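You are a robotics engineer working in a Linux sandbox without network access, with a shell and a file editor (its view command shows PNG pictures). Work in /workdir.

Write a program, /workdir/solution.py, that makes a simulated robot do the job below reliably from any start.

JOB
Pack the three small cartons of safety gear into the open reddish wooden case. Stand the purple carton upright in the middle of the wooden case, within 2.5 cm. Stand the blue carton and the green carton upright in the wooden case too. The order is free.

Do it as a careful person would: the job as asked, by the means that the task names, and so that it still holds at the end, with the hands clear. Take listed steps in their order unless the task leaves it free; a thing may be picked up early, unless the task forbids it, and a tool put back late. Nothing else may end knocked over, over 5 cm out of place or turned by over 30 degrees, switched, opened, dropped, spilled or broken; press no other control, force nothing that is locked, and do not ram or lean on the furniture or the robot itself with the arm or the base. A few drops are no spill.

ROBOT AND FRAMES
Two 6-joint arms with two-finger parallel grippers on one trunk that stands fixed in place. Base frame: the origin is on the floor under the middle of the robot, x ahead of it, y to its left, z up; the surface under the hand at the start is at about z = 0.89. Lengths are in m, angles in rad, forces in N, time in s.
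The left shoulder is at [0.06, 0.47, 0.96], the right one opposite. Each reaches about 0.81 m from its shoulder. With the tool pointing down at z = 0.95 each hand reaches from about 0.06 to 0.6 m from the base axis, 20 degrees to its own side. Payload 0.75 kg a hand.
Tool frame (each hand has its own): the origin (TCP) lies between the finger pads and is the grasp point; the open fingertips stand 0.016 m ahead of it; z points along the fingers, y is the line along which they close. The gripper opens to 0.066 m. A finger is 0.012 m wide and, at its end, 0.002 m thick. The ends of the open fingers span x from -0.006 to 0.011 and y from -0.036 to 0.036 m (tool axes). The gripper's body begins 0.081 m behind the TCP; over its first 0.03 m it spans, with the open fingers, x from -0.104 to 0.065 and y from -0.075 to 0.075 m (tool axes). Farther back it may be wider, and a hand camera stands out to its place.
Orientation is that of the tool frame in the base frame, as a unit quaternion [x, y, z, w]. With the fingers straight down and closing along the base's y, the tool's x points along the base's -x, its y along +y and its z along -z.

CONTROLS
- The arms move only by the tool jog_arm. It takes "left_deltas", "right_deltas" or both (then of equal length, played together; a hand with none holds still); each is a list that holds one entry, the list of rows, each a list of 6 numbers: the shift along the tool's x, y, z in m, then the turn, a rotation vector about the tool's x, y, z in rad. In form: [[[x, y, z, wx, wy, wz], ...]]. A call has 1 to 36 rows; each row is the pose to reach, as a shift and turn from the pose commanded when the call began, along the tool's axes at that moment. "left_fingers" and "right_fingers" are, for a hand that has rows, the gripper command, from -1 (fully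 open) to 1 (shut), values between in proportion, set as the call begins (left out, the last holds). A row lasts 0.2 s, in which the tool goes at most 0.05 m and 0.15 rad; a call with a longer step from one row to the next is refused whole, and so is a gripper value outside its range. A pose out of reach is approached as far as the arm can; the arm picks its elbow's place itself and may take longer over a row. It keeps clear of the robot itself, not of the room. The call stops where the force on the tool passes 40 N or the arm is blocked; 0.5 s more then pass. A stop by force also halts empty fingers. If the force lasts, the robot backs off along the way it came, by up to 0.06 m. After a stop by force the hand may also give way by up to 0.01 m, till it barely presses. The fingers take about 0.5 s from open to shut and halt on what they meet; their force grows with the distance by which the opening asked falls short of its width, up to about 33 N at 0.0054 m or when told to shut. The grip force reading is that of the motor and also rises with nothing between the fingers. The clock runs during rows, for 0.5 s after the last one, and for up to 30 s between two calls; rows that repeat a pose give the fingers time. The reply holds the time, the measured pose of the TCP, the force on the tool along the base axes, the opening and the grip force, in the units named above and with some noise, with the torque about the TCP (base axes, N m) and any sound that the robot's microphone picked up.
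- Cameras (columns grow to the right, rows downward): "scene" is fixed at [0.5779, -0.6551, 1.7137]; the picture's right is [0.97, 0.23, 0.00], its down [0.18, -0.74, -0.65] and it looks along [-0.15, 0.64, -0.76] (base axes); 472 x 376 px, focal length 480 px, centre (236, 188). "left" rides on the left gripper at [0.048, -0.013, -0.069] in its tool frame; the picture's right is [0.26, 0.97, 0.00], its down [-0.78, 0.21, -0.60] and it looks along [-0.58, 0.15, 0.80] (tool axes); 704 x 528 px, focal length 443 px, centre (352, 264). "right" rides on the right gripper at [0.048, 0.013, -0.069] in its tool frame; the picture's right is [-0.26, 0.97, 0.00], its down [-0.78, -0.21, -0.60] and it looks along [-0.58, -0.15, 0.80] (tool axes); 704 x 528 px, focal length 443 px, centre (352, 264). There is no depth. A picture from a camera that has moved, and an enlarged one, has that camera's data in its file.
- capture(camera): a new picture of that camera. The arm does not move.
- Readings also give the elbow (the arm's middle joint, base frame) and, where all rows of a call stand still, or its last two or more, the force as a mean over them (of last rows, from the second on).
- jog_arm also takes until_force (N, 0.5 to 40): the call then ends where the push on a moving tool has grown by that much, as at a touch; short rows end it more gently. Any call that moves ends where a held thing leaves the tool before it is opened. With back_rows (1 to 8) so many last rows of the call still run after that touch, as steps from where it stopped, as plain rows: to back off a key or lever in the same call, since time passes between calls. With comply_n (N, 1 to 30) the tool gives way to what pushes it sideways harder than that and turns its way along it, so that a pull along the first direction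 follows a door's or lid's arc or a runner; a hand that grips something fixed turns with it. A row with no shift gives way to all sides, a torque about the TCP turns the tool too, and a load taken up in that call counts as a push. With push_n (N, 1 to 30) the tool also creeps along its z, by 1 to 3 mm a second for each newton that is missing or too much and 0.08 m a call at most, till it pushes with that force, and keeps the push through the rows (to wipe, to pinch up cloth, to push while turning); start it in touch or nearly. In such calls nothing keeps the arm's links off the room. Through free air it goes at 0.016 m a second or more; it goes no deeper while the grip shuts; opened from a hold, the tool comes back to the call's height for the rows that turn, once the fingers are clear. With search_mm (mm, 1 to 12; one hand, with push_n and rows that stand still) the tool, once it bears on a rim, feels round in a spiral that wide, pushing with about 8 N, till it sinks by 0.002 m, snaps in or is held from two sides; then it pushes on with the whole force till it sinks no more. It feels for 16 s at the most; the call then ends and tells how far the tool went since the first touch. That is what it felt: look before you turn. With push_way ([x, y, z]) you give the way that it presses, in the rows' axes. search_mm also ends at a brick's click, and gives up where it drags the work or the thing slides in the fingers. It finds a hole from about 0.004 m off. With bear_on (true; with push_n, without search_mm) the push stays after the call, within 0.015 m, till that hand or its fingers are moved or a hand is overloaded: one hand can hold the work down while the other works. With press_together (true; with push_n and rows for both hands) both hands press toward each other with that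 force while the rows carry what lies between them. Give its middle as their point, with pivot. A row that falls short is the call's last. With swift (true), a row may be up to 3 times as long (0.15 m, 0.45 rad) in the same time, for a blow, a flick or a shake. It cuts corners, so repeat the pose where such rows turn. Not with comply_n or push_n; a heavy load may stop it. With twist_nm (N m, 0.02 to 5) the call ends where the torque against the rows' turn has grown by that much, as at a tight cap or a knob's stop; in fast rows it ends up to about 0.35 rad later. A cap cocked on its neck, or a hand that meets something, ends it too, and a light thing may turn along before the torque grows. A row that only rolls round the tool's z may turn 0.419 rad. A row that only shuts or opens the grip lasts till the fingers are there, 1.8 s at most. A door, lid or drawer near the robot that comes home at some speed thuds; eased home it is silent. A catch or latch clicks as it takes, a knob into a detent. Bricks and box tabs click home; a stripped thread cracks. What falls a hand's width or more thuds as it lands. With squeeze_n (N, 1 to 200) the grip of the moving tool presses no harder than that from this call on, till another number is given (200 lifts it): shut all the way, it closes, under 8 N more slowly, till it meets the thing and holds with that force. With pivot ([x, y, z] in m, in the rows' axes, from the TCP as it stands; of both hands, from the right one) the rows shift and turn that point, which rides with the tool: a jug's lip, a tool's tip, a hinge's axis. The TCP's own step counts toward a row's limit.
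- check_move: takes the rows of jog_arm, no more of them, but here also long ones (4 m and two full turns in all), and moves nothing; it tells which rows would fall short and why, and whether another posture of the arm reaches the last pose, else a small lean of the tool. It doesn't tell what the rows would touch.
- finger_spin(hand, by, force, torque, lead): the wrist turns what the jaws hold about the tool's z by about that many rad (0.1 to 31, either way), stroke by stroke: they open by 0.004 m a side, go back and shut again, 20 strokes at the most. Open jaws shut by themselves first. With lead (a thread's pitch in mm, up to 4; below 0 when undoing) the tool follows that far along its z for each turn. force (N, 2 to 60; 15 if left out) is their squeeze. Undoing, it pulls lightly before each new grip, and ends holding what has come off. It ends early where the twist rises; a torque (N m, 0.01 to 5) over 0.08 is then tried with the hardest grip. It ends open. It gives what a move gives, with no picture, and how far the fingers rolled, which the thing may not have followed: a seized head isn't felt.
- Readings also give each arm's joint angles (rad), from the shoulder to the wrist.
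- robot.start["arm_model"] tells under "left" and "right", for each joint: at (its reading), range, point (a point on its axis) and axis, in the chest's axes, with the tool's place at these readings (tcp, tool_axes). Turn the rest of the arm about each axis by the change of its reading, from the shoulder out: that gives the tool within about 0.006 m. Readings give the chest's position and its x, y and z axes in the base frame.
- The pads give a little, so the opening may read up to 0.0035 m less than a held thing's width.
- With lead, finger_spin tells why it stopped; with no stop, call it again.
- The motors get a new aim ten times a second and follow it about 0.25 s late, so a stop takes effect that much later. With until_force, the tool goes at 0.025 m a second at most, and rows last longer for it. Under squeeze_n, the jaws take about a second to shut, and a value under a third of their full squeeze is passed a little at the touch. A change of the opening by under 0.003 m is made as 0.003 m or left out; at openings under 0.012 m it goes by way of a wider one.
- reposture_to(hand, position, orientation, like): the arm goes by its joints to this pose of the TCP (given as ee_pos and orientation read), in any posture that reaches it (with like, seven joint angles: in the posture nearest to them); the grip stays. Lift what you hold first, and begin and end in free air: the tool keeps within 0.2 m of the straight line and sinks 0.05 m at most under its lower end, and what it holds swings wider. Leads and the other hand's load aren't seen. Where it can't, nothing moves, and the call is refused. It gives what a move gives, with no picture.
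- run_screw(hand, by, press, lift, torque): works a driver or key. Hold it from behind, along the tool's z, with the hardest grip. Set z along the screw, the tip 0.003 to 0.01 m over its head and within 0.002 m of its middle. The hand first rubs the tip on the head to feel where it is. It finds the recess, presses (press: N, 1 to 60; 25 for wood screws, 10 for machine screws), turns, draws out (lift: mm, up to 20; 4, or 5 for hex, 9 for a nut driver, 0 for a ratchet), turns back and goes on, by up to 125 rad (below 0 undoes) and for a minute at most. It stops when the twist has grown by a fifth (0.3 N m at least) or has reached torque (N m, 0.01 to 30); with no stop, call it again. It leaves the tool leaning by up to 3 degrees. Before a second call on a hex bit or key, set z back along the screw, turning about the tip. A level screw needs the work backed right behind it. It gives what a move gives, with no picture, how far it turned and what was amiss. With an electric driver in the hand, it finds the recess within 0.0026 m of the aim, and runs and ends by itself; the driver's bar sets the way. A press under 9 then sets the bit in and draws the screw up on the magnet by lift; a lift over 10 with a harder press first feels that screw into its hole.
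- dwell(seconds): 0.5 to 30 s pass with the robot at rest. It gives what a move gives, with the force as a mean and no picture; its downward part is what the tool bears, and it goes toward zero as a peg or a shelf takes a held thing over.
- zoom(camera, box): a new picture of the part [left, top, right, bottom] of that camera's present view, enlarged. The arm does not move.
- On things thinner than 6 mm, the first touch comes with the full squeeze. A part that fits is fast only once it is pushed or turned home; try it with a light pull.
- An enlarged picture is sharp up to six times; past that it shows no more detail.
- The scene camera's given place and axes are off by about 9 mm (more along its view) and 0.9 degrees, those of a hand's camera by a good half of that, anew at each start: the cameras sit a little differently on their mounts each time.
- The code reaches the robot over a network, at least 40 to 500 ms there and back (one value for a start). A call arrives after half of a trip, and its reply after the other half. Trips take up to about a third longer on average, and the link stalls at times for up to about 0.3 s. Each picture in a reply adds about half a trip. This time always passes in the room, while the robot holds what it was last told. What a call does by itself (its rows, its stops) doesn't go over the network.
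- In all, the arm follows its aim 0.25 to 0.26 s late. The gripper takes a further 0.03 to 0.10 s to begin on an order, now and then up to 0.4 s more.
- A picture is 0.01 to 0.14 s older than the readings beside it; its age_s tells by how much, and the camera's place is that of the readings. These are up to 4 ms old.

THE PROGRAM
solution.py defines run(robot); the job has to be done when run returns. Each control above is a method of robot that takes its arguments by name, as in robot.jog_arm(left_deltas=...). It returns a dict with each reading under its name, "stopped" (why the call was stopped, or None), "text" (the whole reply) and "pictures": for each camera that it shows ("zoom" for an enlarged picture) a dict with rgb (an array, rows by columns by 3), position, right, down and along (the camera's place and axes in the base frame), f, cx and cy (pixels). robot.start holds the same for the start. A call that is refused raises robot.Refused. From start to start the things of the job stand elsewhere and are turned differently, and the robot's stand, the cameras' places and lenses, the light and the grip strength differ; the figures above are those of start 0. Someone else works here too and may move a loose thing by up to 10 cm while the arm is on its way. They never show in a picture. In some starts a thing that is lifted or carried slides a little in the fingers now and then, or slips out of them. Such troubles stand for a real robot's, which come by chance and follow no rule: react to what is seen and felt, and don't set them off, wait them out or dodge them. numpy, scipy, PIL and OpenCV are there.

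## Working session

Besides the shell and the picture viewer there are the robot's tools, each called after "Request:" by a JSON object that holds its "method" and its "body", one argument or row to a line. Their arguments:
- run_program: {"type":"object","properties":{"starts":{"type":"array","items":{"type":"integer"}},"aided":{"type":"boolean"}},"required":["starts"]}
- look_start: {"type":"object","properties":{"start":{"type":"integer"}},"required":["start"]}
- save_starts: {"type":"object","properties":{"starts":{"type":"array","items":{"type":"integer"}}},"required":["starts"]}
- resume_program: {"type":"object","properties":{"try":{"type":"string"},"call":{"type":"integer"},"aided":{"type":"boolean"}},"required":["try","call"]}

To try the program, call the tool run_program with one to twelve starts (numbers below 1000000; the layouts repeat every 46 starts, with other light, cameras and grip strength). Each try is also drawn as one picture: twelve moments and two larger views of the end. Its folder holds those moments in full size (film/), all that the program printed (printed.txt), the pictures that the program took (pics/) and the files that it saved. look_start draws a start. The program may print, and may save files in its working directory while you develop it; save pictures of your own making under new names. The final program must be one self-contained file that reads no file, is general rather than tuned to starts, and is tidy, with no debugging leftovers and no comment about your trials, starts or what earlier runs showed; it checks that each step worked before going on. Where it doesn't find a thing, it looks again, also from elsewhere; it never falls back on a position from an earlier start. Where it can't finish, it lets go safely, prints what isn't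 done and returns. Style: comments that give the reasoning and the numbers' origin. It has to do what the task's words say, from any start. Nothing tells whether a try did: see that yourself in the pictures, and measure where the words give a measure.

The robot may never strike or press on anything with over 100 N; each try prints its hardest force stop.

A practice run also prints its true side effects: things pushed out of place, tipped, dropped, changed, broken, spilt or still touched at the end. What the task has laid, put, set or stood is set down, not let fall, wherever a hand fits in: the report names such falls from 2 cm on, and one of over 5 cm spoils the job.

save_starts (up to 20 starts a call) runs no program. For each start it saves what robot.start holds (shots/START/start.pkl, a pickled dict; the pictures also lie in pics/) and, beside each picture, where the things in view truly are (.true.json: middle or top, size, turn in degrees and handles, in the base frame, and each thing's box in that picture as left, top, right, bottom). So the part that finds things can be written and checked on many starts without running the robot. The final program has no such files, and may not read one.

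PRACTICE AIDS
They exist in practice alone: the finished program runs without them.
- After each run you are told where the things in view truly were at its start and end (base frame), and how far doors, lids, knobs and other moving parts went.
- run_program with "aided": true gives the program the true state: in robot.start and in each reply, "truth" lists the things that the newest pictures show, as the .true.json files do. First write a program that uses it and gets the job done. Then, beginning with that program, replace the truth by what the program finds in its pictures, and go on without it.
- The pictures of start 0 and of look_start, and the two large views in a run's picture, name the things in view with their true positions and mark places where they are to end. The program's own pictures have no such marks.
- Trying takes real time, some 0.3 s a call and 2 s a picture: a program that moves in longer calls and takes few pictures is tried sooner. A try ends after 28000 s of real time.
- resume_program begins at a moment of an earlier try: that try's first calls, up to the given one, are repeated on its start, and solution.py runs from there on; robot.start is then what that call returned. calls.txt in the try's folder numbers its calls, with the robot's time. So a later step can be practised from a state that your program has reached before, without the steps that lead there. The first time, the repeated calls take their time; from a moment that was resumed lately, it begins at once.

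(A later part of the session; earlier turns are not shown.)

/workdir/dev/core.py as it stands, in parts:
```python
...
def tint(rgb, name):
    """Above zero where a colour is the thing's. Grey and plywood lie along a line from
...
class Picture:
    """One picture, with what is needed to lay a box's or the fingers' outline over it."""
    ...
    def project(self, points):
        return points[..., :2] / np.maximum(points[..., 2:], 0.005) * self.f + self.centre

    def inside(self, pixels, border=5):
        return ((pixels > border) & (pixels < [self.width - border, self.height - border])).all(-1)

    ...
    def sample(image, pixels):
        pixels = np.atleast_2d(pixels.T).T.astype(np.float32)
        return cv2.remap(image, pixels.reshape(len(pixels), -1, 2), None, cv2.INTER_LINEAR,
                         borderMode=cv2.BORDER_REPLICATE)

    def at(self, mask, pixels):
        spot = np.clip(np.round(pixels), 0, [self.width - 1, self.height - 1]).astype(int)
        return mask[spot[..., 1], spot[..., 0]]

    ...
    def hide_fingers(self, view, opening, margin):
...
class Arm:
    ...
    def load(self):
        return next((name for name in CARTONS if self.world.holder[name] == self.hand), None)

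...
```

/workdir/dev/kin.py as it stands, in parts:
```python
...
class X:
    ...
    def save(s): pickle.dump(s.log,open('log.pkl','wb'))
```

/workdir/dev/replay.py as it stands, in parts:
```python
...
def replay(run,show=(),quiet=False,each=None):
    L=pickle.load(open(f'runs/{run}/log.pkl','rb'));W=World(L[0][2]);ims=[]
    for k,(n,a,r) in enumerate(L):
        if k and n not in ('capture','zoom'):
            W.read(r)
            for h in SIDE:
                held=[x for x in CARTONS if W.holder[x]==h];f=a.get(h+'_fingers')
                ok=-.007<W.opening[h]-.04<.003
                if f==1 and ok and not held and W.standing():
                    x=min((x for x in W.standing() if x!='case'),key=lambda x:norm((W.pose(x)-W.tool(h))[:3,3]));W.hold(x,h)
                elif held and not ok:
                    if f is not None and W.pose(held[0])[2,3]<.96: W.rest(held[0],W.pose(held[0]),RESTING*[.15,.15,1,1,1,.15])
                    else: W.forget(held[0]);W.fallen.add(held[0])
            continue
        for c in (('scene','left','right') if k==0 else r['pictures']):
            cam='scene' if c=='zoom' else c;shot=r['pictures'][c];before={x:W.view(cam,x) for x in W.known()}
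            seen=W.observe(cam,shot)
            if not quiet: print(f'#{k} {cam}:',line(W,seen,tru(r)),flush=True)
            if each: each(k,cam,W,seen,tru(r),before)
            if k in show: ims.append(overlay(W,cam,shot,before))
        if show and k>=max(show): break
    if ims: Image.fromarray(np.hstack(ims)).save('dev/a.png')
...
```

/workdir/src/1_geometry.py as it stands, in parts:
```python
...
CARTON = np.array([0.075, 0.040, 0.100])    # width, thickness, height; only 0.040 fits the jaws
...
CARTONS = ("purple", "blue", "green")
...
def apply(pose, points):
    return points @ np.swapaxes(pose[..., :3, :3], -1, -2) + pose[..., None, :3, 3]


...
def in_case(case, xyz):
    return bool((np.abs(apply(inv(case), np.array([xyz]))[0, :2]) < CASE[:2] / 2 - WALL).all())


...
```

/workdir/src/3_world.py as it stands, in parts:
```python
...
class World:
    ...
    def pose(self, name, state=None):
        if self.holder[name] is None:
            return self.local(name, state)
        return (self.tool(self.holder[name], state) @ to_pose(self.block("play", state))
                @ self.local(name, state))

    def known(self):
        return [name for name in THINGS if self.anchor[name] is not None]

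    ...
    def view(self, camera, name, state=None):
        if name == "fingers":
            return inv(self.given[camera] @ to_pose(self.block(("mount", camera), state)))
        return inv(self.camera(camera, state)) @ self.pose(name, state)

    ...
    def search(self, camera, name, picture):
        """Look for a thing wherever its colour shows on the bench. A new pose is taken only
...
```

```bash
cd /workdir && cat > dev/holds.py <<'EOF'
import sys,re
for run in sys.argv[1:]:
    print(run);cur=[]
    for l in open(f'{run}/printed.txt'):
        m=re.search(r'look (\w+):.*?(\w)\*\[(-?\d+),(-?\d+),l(-?\d+)\]\((-?\d+),(-?\d+),(-?\d+);',l)
        if m: cur.append(f"{l.split()[0]}{m[1][0]}{m[2]} d{int(m[4])-int(m[8])}({m[8]}) l{m[5]}")
        elif 'STOPPED' in l: cur.append('STOP')
        elif 'fingers' in l and cur: print('   ',' | '.join(cur));cur=[]
EOF
python dev/holds.py runs/009_start*; sed -n 20,75p runs/009_start0/printed.txt | cut -c1-150
```

```text
runs/009_start0
    #21rP d28(15) l43 | #22lP d29(0) l43 | #25rP d26(1) l40 | #26lP d26(-1) l38 | #27sP d26(0) l41 | #28lP d26(-0) l39 | #30rP d26(1) l40 | #31lP d26(-1) l39 | #32sP d26(0) l41 | #33lP d26(-1) l38 | #36rP d26(1) l40 | #37lP d25(1) l41
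    #63rP d27(14) l43 | #64lP d29(0) l43 | #67rP d27(0) l43 | #68lP d26(-1) l40 | #69sP d26(-0) l43 | #70lP d27(-2) l40 | #73rP d25(2) l42 | #74lP d26(1) l43
    #99rP d42(-1) l50 | #100lP d43(-1) l50 | #102rP d40(1) l50 | #103lP d40(-1) l50 | #104sp d40(-1) l50 | #105lP d40(-1) l50 | #108rP d41(-2) l50 | #109lP d41(-8) l51
    #135rB d40(-0) l40 | #136lb d40(-0) l40 | #138rB d39(-0) l41 | #139lB d39(1) l41 | #140sB d39(2) l40 | #143rB d39(2) l41 | #144lB d39(-7) l39
    #167rG d20(-2) l39 | #168lG d19(0) l39 | #170rG d20(-2) l39 | #171lG d20(-1) l39 | #172sg d20(-1) l39 | #173lG d20(-0) l39 | #175rG d18(1) l40 | #176lG d17(-7) l39
runs/009_start1
    #21lP d32(-0) l40 | #22rp d32(-0) l40 | #24lP d32(0) l40 | #25rP d32(1) l40 | #26sP d32(1) l40 | #28lP d31(1) l40 | #29rP d31(-7) l40
    #55lB d24(1) l50 | #56rB d24(0) l51 | #58lB d23(1) l50 | #59rB d23(1) l51 | #60sB d23(-0) l51 | #63lB d24(-1) l51 | #64rB d24(-4) l50
    #88lG d38(-3) l30 | #89rg d38(-3) l30 | #92lG d36(-1) l30 | #93rG d37(1) l30 | #94sG d36(2) l30 | #100lG d36(2) l30 | #101rg d36(2) l30
runs/009_start2
    #20rP d9(-0) l61 | #21lP d10(-1) l61 | #23rP d9(-0) l61 | #24lP d9(-0) l61 | #25sP d10(-3) l61 | #27rP d11(-2) l62 | #28lP d11(-2) l61
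    STOP
    #74rB d28(0) l40 | #75lB d29(-3) l40 | #77rB d27(1) l40 | #78lB d27(0) l40 | #79sB d27(-0) l40 | #81rB d28(-0) l40 | #82lB d28(1) l40
    #107lG d32(0) l29 | #108rG d31(3) l31 | #110lG d34(-2) l30 | #111rG d34(1) l29 | #112sG d34(0) l29 | #114lG d34(-2) l30 | #115rG d33(-7) l29
runs/009_start4
    #20rp d34(-1) l40 | #21lp d34(-1) l40 | #23rP d30(2) l45 | #24lP d29(1) l43 | #25sP d30(4) l43 | #27rP d29(3) l45 | #28lP d28(1) l44 | #29sP d27(4) l43 | #32rP d29(3) l45 | #33lP d30(-5) l44
    #60rB d42(-1) l40 | #61lb d42(-1) l40 | #63rB d39(2) l40 | #64lB d39(1) l39 | #65sB d40(1) l38 | #68rB d38(2) l40 | #69lB d38(-0) l40
    #94lG d40(-0) l30 | #95rg d41(-1) l30 | #97lG d39(-2) l30 | #98rG d39(2) l31 | #99sG d39(1) l29 | #102lG d40(-0) l30 | #103rG d40(1) l31
    #127rG d13(-1) l31 | #128lg d12(-0) l31 | #130rG d11(1) l31 | #131lG d11(0) l31 | #132sG d11(-0) l30 | #134rG d11(1) l31 | #135lG d11(-1) l31
runs/009_start5
    #21rP d38(0) l29 | #22lP d38(0) l29 | #24rP d37(2) l29 | #25lP d37(-0) l29 | #26sP d37(1) l28 | #28rP d36(-0) l29 | #29lP d37(-7) l29
    #54rB d42(-0) l40 | #55lb d44(-2) l40 | #57rB d38(2) l38 | #58lB d38(-0) l38 | #59sB d38(1) l38 | #62rB d38(1) l39 | #63lB d38(-1) l38
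    #91rG d32(1) l50 | #92lG d33(2) l49 | #94rG d33(2) l50 | #95lG d33(1) l50 | #96sG d33(1) l49 | #98rG d32(2) l49 | #99lG d32(-1) l49
runs/009_start6
    #20rp d-21(54) l60 | #21lp d-20(53) l60 | STOP
    #43rg d33(-1) l41 | #44lG d32(0) l41 | #47rG d31(2) l40 | #48lG d31(1) l40 | #49sg d31(1) l40 | #54rG d32(1) l40 | #55lg d32(1) l40
#18 look right: c(2,4,-1;0) P(1,3,1;1) b(0,2,0;0) G(-1,2,0;1)  cal lr 0.1s
#19   r t23 fingers 0 -> 38.5 force 15.3
#20   r t25 n28 to [ 468 -214 1082] miss [-2.4  1.   2.1] 0.7deg F[ 1  1 -9] open 38.4 q4 76
#21 look right: c(2,4,-1;0) P*[4,43,l43](-0,2,15;0) b(0,2,0;0) G(-1,2,0;1)  cal lr 0.3s
#22 look left: C(2,4,-1;0) P*[4,29,l43](-0,4,0;0) b(0,2,0;0) G(-1,2,0;1)  cal lr 0.1s
#23   r t26 n5 to [ 466 -213 1100] miss [ 0.5 -0.1 -0.6] 0.1deg F[ 1  1 -9] open 38.4 q4 78
PLAN purple right lean 43 d29 b-4 to (-44,-227) cost 0.0/0.0 0.3s
#24   r t28 n60 to [ 478 -211 1096] miss [ 1.1 -2.3  1.9] 0.4deg F[-18  -6  -9] open 38.4 q4 80
#25 look right: c(2,4,-1;0) P*[5,27,l40](0,3,1;-0) b(0,2,0;0) G(-1,2,0;1)  cal lr 0.1s
#26 look left: C(2,4,-1;0) P*[5,25,l38](1,4,-1;-0) b(0,2,0;0) G(-1,2,0;1)  cal lr 0.1s
#27 look scene: c(2,4,-1;0) P*[4,26,l41](1,4,0;-0) B(0,2,0;0) g(-1,2,0;1)  cal lr 0.1s
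#28 look left: C(2,4,-1;0) P*[4,26,l39](1,4,-0;-0) b(0,1,-0;0) G(-1,2,0;1)  cal lr 0.1s
#29   r t30 n60 to [ 479 -211 1099] miss [-0.4  1.   1.1] 0.4deg F[-19  -7  -9] open 38.4 q4 82
#30 look right: c(2,4,-1;0) P*[5,27,l40](1,4,1;0) b(0,1,-0;0) G(-1,2,0;1)  cal lr 0.1s
#31 look left: C(2,4,-1;0) P*[5,25,l39](0,4,-1;0) b(0,1,-0;0) G(-0,2,0;1)  cal lr 0.1s
#32 look scene: c(2,4,-1;0) P*[4,26,l41](0,4,0;0) B(0,1,-0;0) g(-1,2,0;1)  cal lr 0.1s
#33 look left: C(2,4,-1;0) P*[5,25,l38](0,4,-1;0) b(0,1,-0;0) G(-0,2,0;1)  cal lr 0.1s
#34   r t31 n1 to [ 479 -210 1100] miss [-0.2 -0.  -1.1] 0.2deg F[-17  -7 -10] open 38.4 q4 83
#35   r t35 n24 to [ 479 -210  990] miss [-1.9  0.7 -0.8] 0.3deg F[3 0 6] open 38.4 q4 67 nl
#36 look right: c(2,4,-1;0) P*[5,27,l40](1,3,1;-0) B(0,1,-0;0) g(-0,2,0;1)  cal lr 0.1s
#37 look left: C(2,4,-1;0) P*[4,26,l41](1,3,1;-0) b(0,1,-0;0) G(-0,2,0;1)  cal lr 0.1s
#38   r t36 n1 to [ 479 -211  989] miss [-1.5  1.2 -0.1] 0.3deg F[2 1 5] open 38.4 q4 66
#39   r t37 n4 to [ 479 -211  976] miss [-0.9  0.5 -1.5] 0.1deg F[2 1 5] open 38.4 q4 64 nl
#40   r t38 n1 to [ 479 -211  967] miss [-0.8  0.5 -1.4] 0.2deg F[3 0 6] open 38.4 q4 63 nl
#41   r t38 n1 to [ 479 -211  960] miss [0.3 1.9 3.7] 0.7deg F[ 3  1 10] open 38.5 q4 63 nl
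#42   r t39 n1 to [ 479 -211  953] miss [ 0.8  2.  10.1] 1.5deg F[ 6 -1 19] open 38.5 q4 62 nl
#43   r t40 n1 to [ 479 -211  961] miss [0.3 1.7 3.2] 0.4deg F[-15  -5  -1] open 38.5 q4 63 nl
#44   r t41 fingers 66 -> 66.0 force 0.1
#45   r t43 n17 to [ 480 -210 1042] miss [0.1 0.4 1.1] 0.3deg F[ 2  0 -9] open 66.0 q4 73
#46   r t44 n60 to [ 481 -307 1070] miss [-1.1  3.8  0.6] 0.6deg F[ 1  1 -8] open 66.0 q4 89
#47 look scene: c(2,4,-1;0) P(2,3,-0;0) B(0,1,-0;0) g(-0,2,0;1)  cal lr 0.1s
#48 look right: C(3,4,-1;0) P(1,3,0;1) B(1,2,-0;0) G(-0,2,0;1)  cal lr 0.1s
PLAN purple right lean 50 d40 b-0 to (0,0) cost 0.0/1.0 0.6s
#49   r t46 n60 to [ 481 -294 1070] miss [-1.1  0.2  1.9] 0.5deg F[-17  -6  -8] open 66.0 q4 91
#50   r t47 fingers 66 -> 66.0 force 0.0
#51 look scene: c(3,4,-1;0) P(1,3,0;1) B(1,2,-0;0) g(-0,2,0;1)  cal lr 0.1s
#52 look right: C(3,4,-1;0) P(1,3,1;1) B(0,2,-0;0) G(-1,2,0;1)  cal lr 0.1s
#53   r t49 n60 to [ 480 -214 1041] miss [ 1.8 -1.3 -1.3] 0.4deg F[2 1 7] open 66.0 q4 72
#54 look scene: c(3,4,-1;0) P(1,3,1;1) B(0,2,-0;0) g(-1,2,0;1)  cal lr 0.1s
#55 look right: c(3,4,-1;0) P(1,3,1;1) b(0,2,-0;0) G(-1,3,0;1)  cal lr 0.1s
#56   r t51 fingers 66 -> 66.0 force 0.1
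#57   r t52 n1 to [ 480 -214 1038] miss [ 0.6 -1.2 -3.9] 0.5deg F[19  3  2] open 66.0 q4 71
#58   r t52 n1 to [ 480 -214 1038] miss [0.  0.7 1.1] 0.4deg F[-1  0 -8] open 66.0 q4 72
#59   r t55 n19 to [ 480 -214  951] miss [-0.7  0.3  0.9] 0.2deg F[3 0 6] open 66.0 q4 63 nl
#60 look right: c(2,4,-1;0) P(1,3,1;1) b(0,2,-0;0) G(-1,3,0;1)  cal lr 0.1s
#61   r t58 fingers 0 -> 38.5 force 14.2
#62   r t60 n28 to [ 479 -213 1084] miss [-1.2  1.2 -0.1] 0.7deg F[ 5  0 -6] open 38.5 q4 78
#63 look right: c(2,4,-1;-0) P*[4,41,l43](1,2,14;1) b(0,2,-0;0) G(-1,3,0;1)  cal lr 0.3s
#64 look left: C(3,4,-1;-0) P*[3,29,l43](1,5,0;1) b(0,2,-0;0) G(-1,3,0;1)  cal lr 0.1s
#65   r t61 n5 to [ 478 -212 1101] miss [-0.3  0.1 -1. ] 0.4deg F[ 0  0 -8] open 38.5 q4 79
PLAN purple right lean 43 d29 b-3 to (-43,-227) cost 0.0/0.0 0.3s
#66   r t63 n60 to [ 478 -212 1097] miss [-0.3 -1.7  0.6] 0.3deg F[-17  -5  -8] open 38.5 q4 80
#67 look right: c(3,4,-1;-0) P*[4,27,l43](1,3,0;-0) b(0,2,-0;0) G(-0,3,0;1)  cal lr 0.1s
#68 look left: C(3,4,-1;-0) P*[5,25,l40](1,4,-1;-0) b(0,2,-0;0) G(-0,2,0;1)  cal lr 0.1s
#69 look scene: c(3,4,-1;-0) P*[4,26,l43](1,3,-0;0) B(0,2,-0;0) g(-0,2,0;1)  cal lr 0.1s
#70 look left: C(3,4,-1;-0) P*[5,25,l40](1,4,-2;-0) b(1,2,-0;0) G(-0,2,0;1)  cal lr 0.1s
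```

```bash
cd /workdir && python dev/replay.py 009_start6 20,21,28 | tail -5
```

```text
#17 right: c(2,0,-1;1) P(-1,1,-0;-0) B(-0,1,1;-0) g(-1,-1,0;0)
#20 right: c(2,0,-1;1) p*(-1,-5,54;-0) b(-0,1,1;-0) g(-1,-1,0;0)
#21 left: C(1,0,-1;1) p*(-1,-5,53;-0) B(-0,0,1;-0) G(-1,-1,0;0)
#27 left: C P(0,-1,-0;0) b(-58,11,-2;8) G(-1,-1,0;0)
#28 right: C P(-0,0,0;0) b(-58,11,-2;8) G(-1,-1,0;0)
```

View /workdir/dev/a.png

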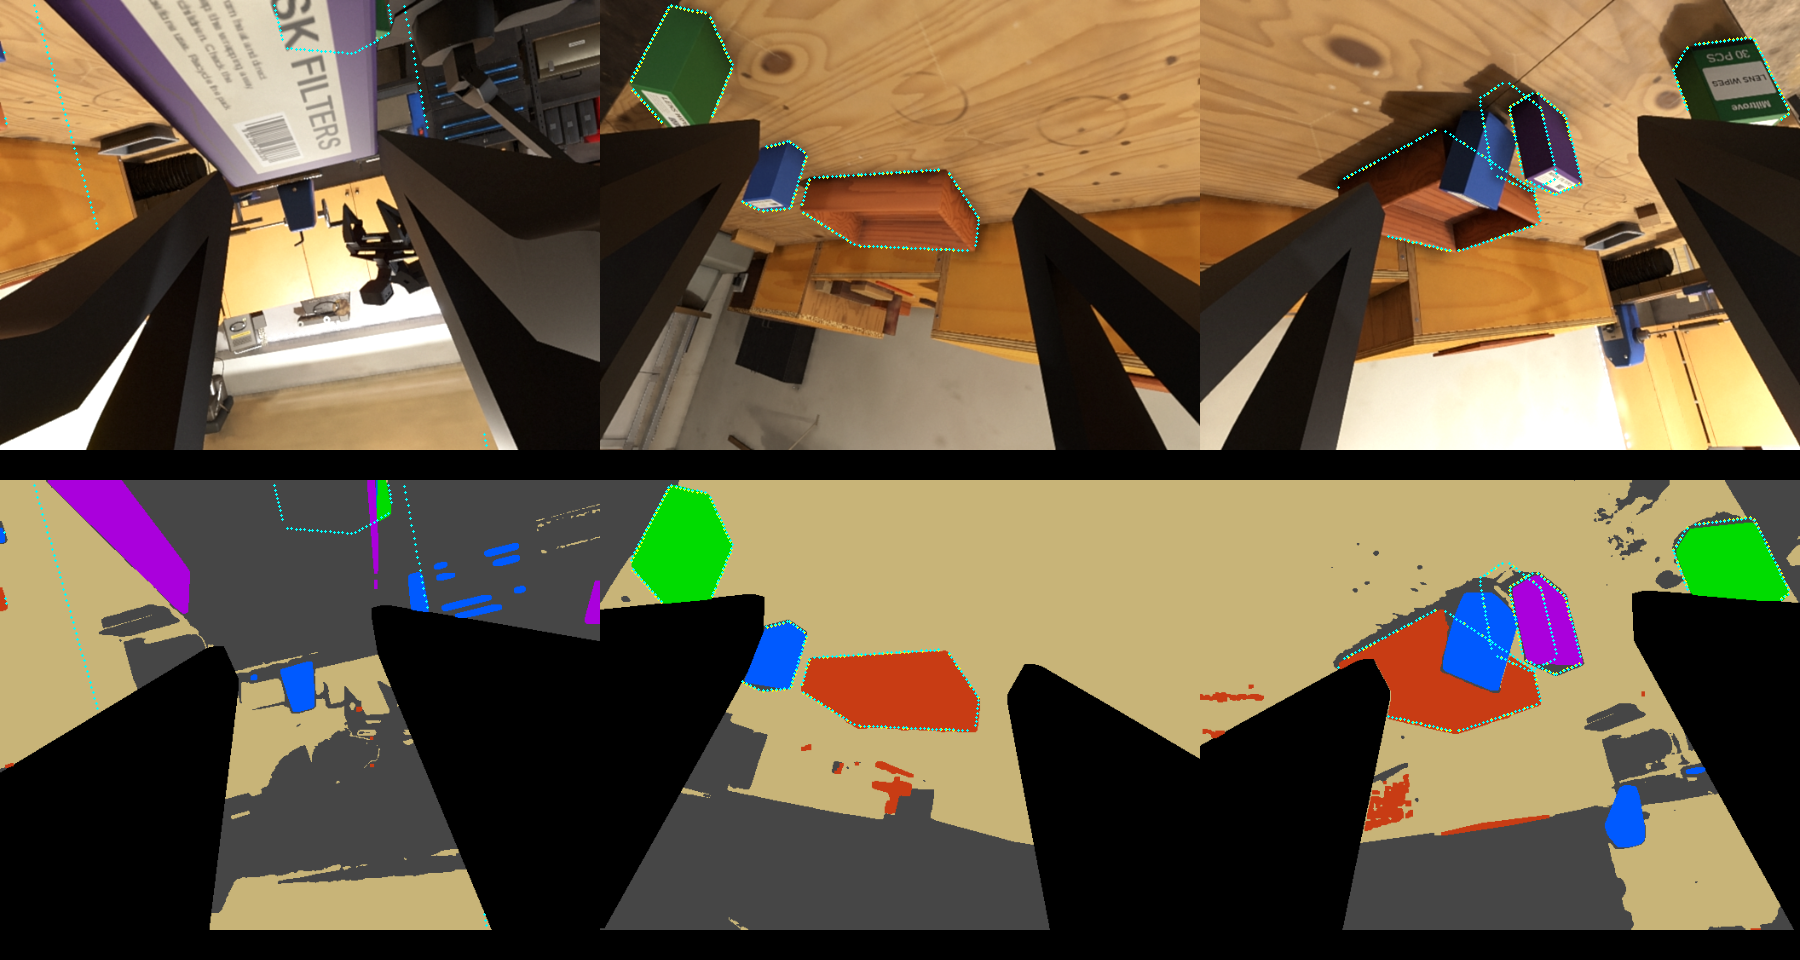

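```bash
cd /workdir && python dev/replay.py 009_start0 21,109,144 | tail -1; cp dev/a.png dev/b.png; python dev/replay.py 009_start4 20,21,61 | tail -1
```

```text
#144 left: C(2,4,-2;-0) P(1,5,-0;1) B*(3,4,-7;1) G(-0,3,0;1)
#61 left: C(4,-1,-1;-0) P(4,-1,1;1) b*(4,2,-1;0) G(3,-0,-0;-0)
```

View /workdir/dev/b.png

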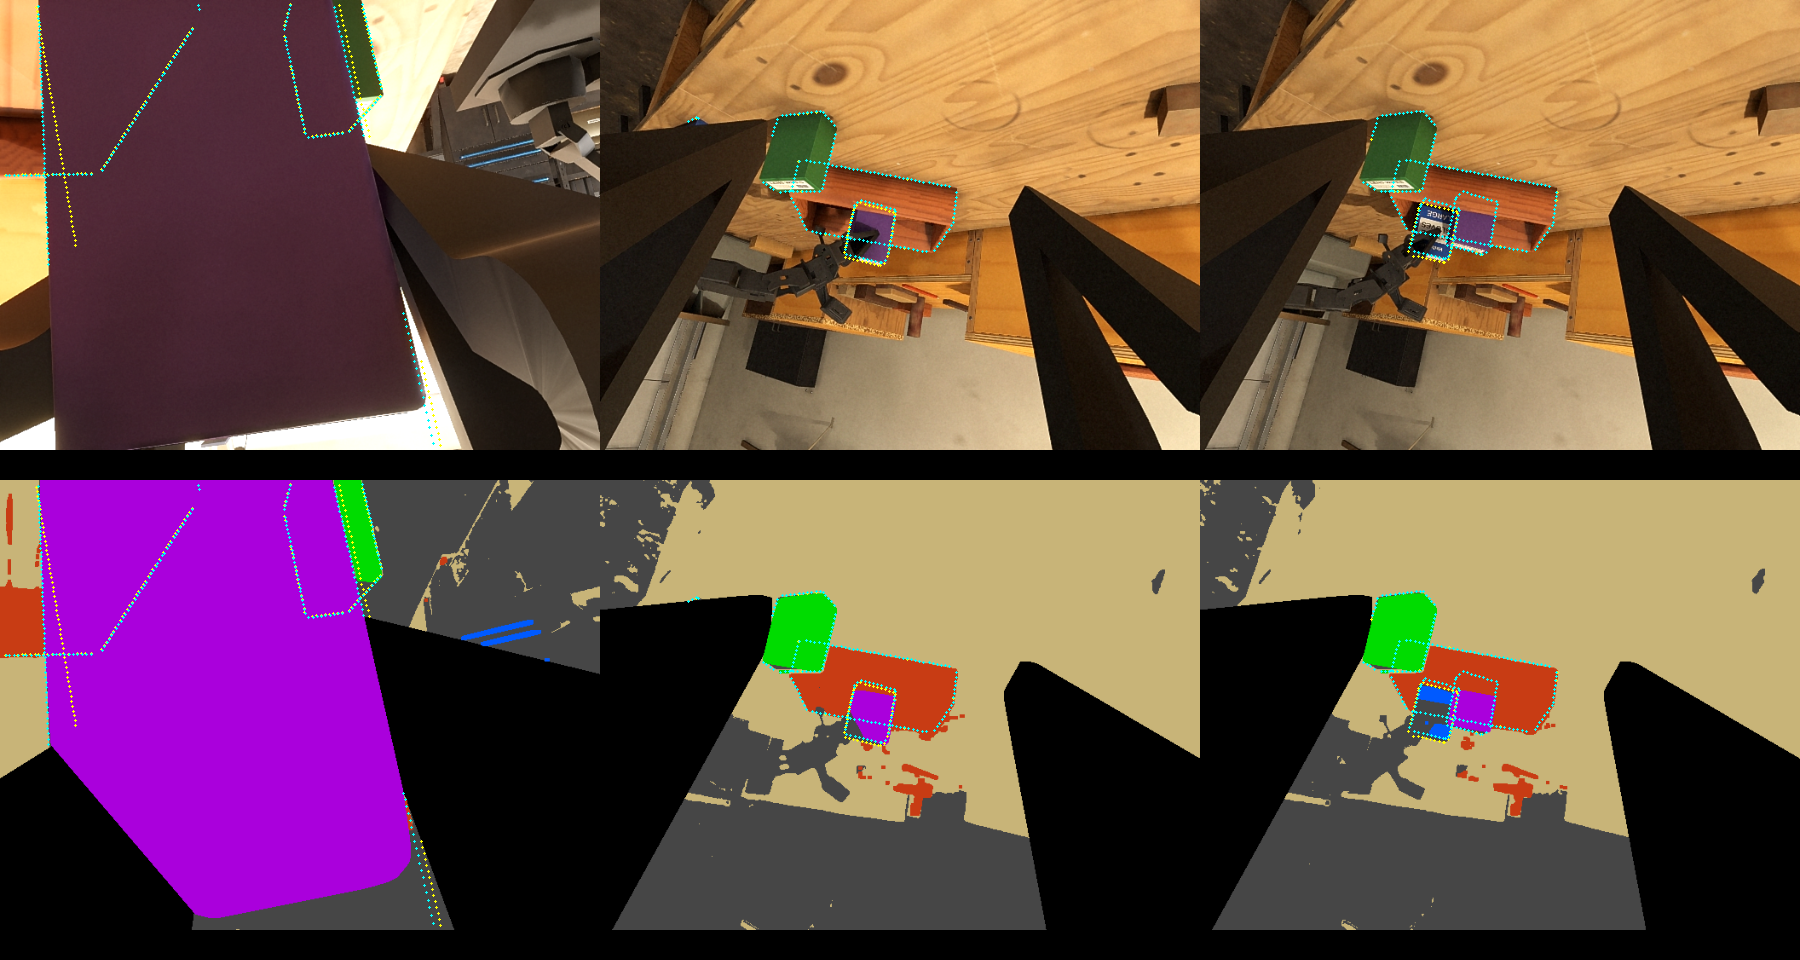

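View /workdir/dev/a.png

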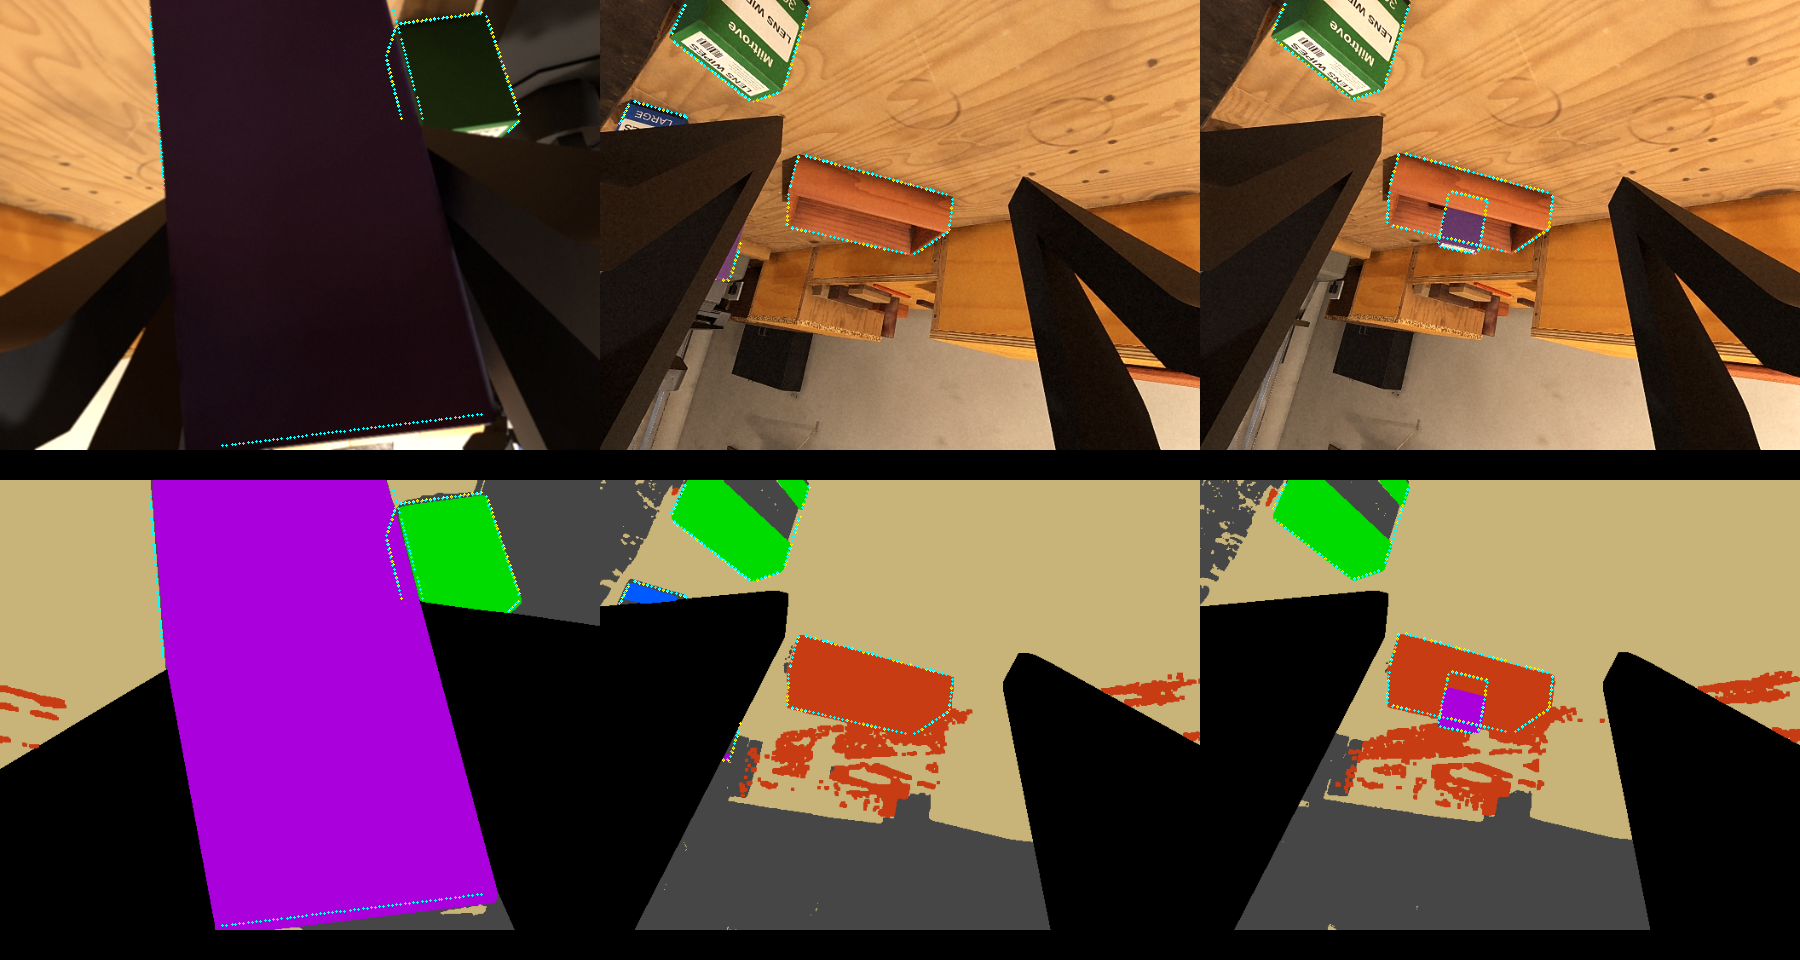

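```bash
cd /workdir && cat > dev/faces.py <<'EOF'
import sys;sys.path.insert(0,'dev')
from replay import *
import replay as R
best={}
for run in sys.argv[1:]:
    L=pickle.load(open(f'runs/{run}/log.pkl','rb'))
    def each(k,cam,W,seen,T,before):
        shot=L[k][2]['pictures'].get(cam) or L[k][2]['pictures']['zoom'];p=Picture(shot)
        if cam!='scene': p.hide_fingers(W.view(cam,'fingers'),W.opening[cam],3)
        for n in seen:
            if n=='case' or W.holder[n] or in_case(W.pose('case'),W.pose(n)[:3,3]) if 'case' in W.known() else True: continue
            v=W.view(cam,n);eye=inv(v)[:3,3]
            for ax,s in ((2,1),(1,1),(1,-1),(0,1),(0,-1)):
                i,j={2:(0,1),1:(0,2),0:(1,2)}[ax]
                u,w=np.meshgrid(np.arange(-CARTON[i]/2-.003,CARTON[i]/2+.003,.0003),np.arange(CARTON[j]/2+.003,-CARTON[j]/2-.003,-.0003))
                P=np.zeros(u.shape+(3,));P[...,i]=u;P[...,j]=w;P[...,ax]=s*CARTON[ax]/2
                px=p.project(apply(v,P.reshape(-1,3)))
                if eye[ax]*s<CARTON[ax]/2+.01 or not p.inside(px,0).all() or p.at(p.hidden,px).any(): continue
                a=cv2.contourArea(cv2.convexHull(px.astype(np.float32)))
                im=p.sample(p.rgb,px.reshape(u.shape+(2,)));key=(n,ax,bool((tint(im,n)<0).mean()>.35))
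                if a>best.get(key,(0,))[0]: best[key]=a,im
    replay(run,quiet=True,each=each)
rows=[]
for n in CARTONS:
    r=np.hstack([cv2.copyMakeBorder(im,0,360-im.shape[0],0,10,cv2.BORDER_CONSTANT) for k,(a,im) in sorted(best.items()) if k[0]==n]);rows.append(cv2.copyMakeBorder(r,0,0,0,1600-r.shape[1],cv2.BORDER_CONSTANT))
Image.fromarray(np.vstack(rows).astype(np.uint8)).save('dev/a.png')
EOF
python dev/faces.py 009_start1 009_start4 009_start5
```

```text
(no output)
```

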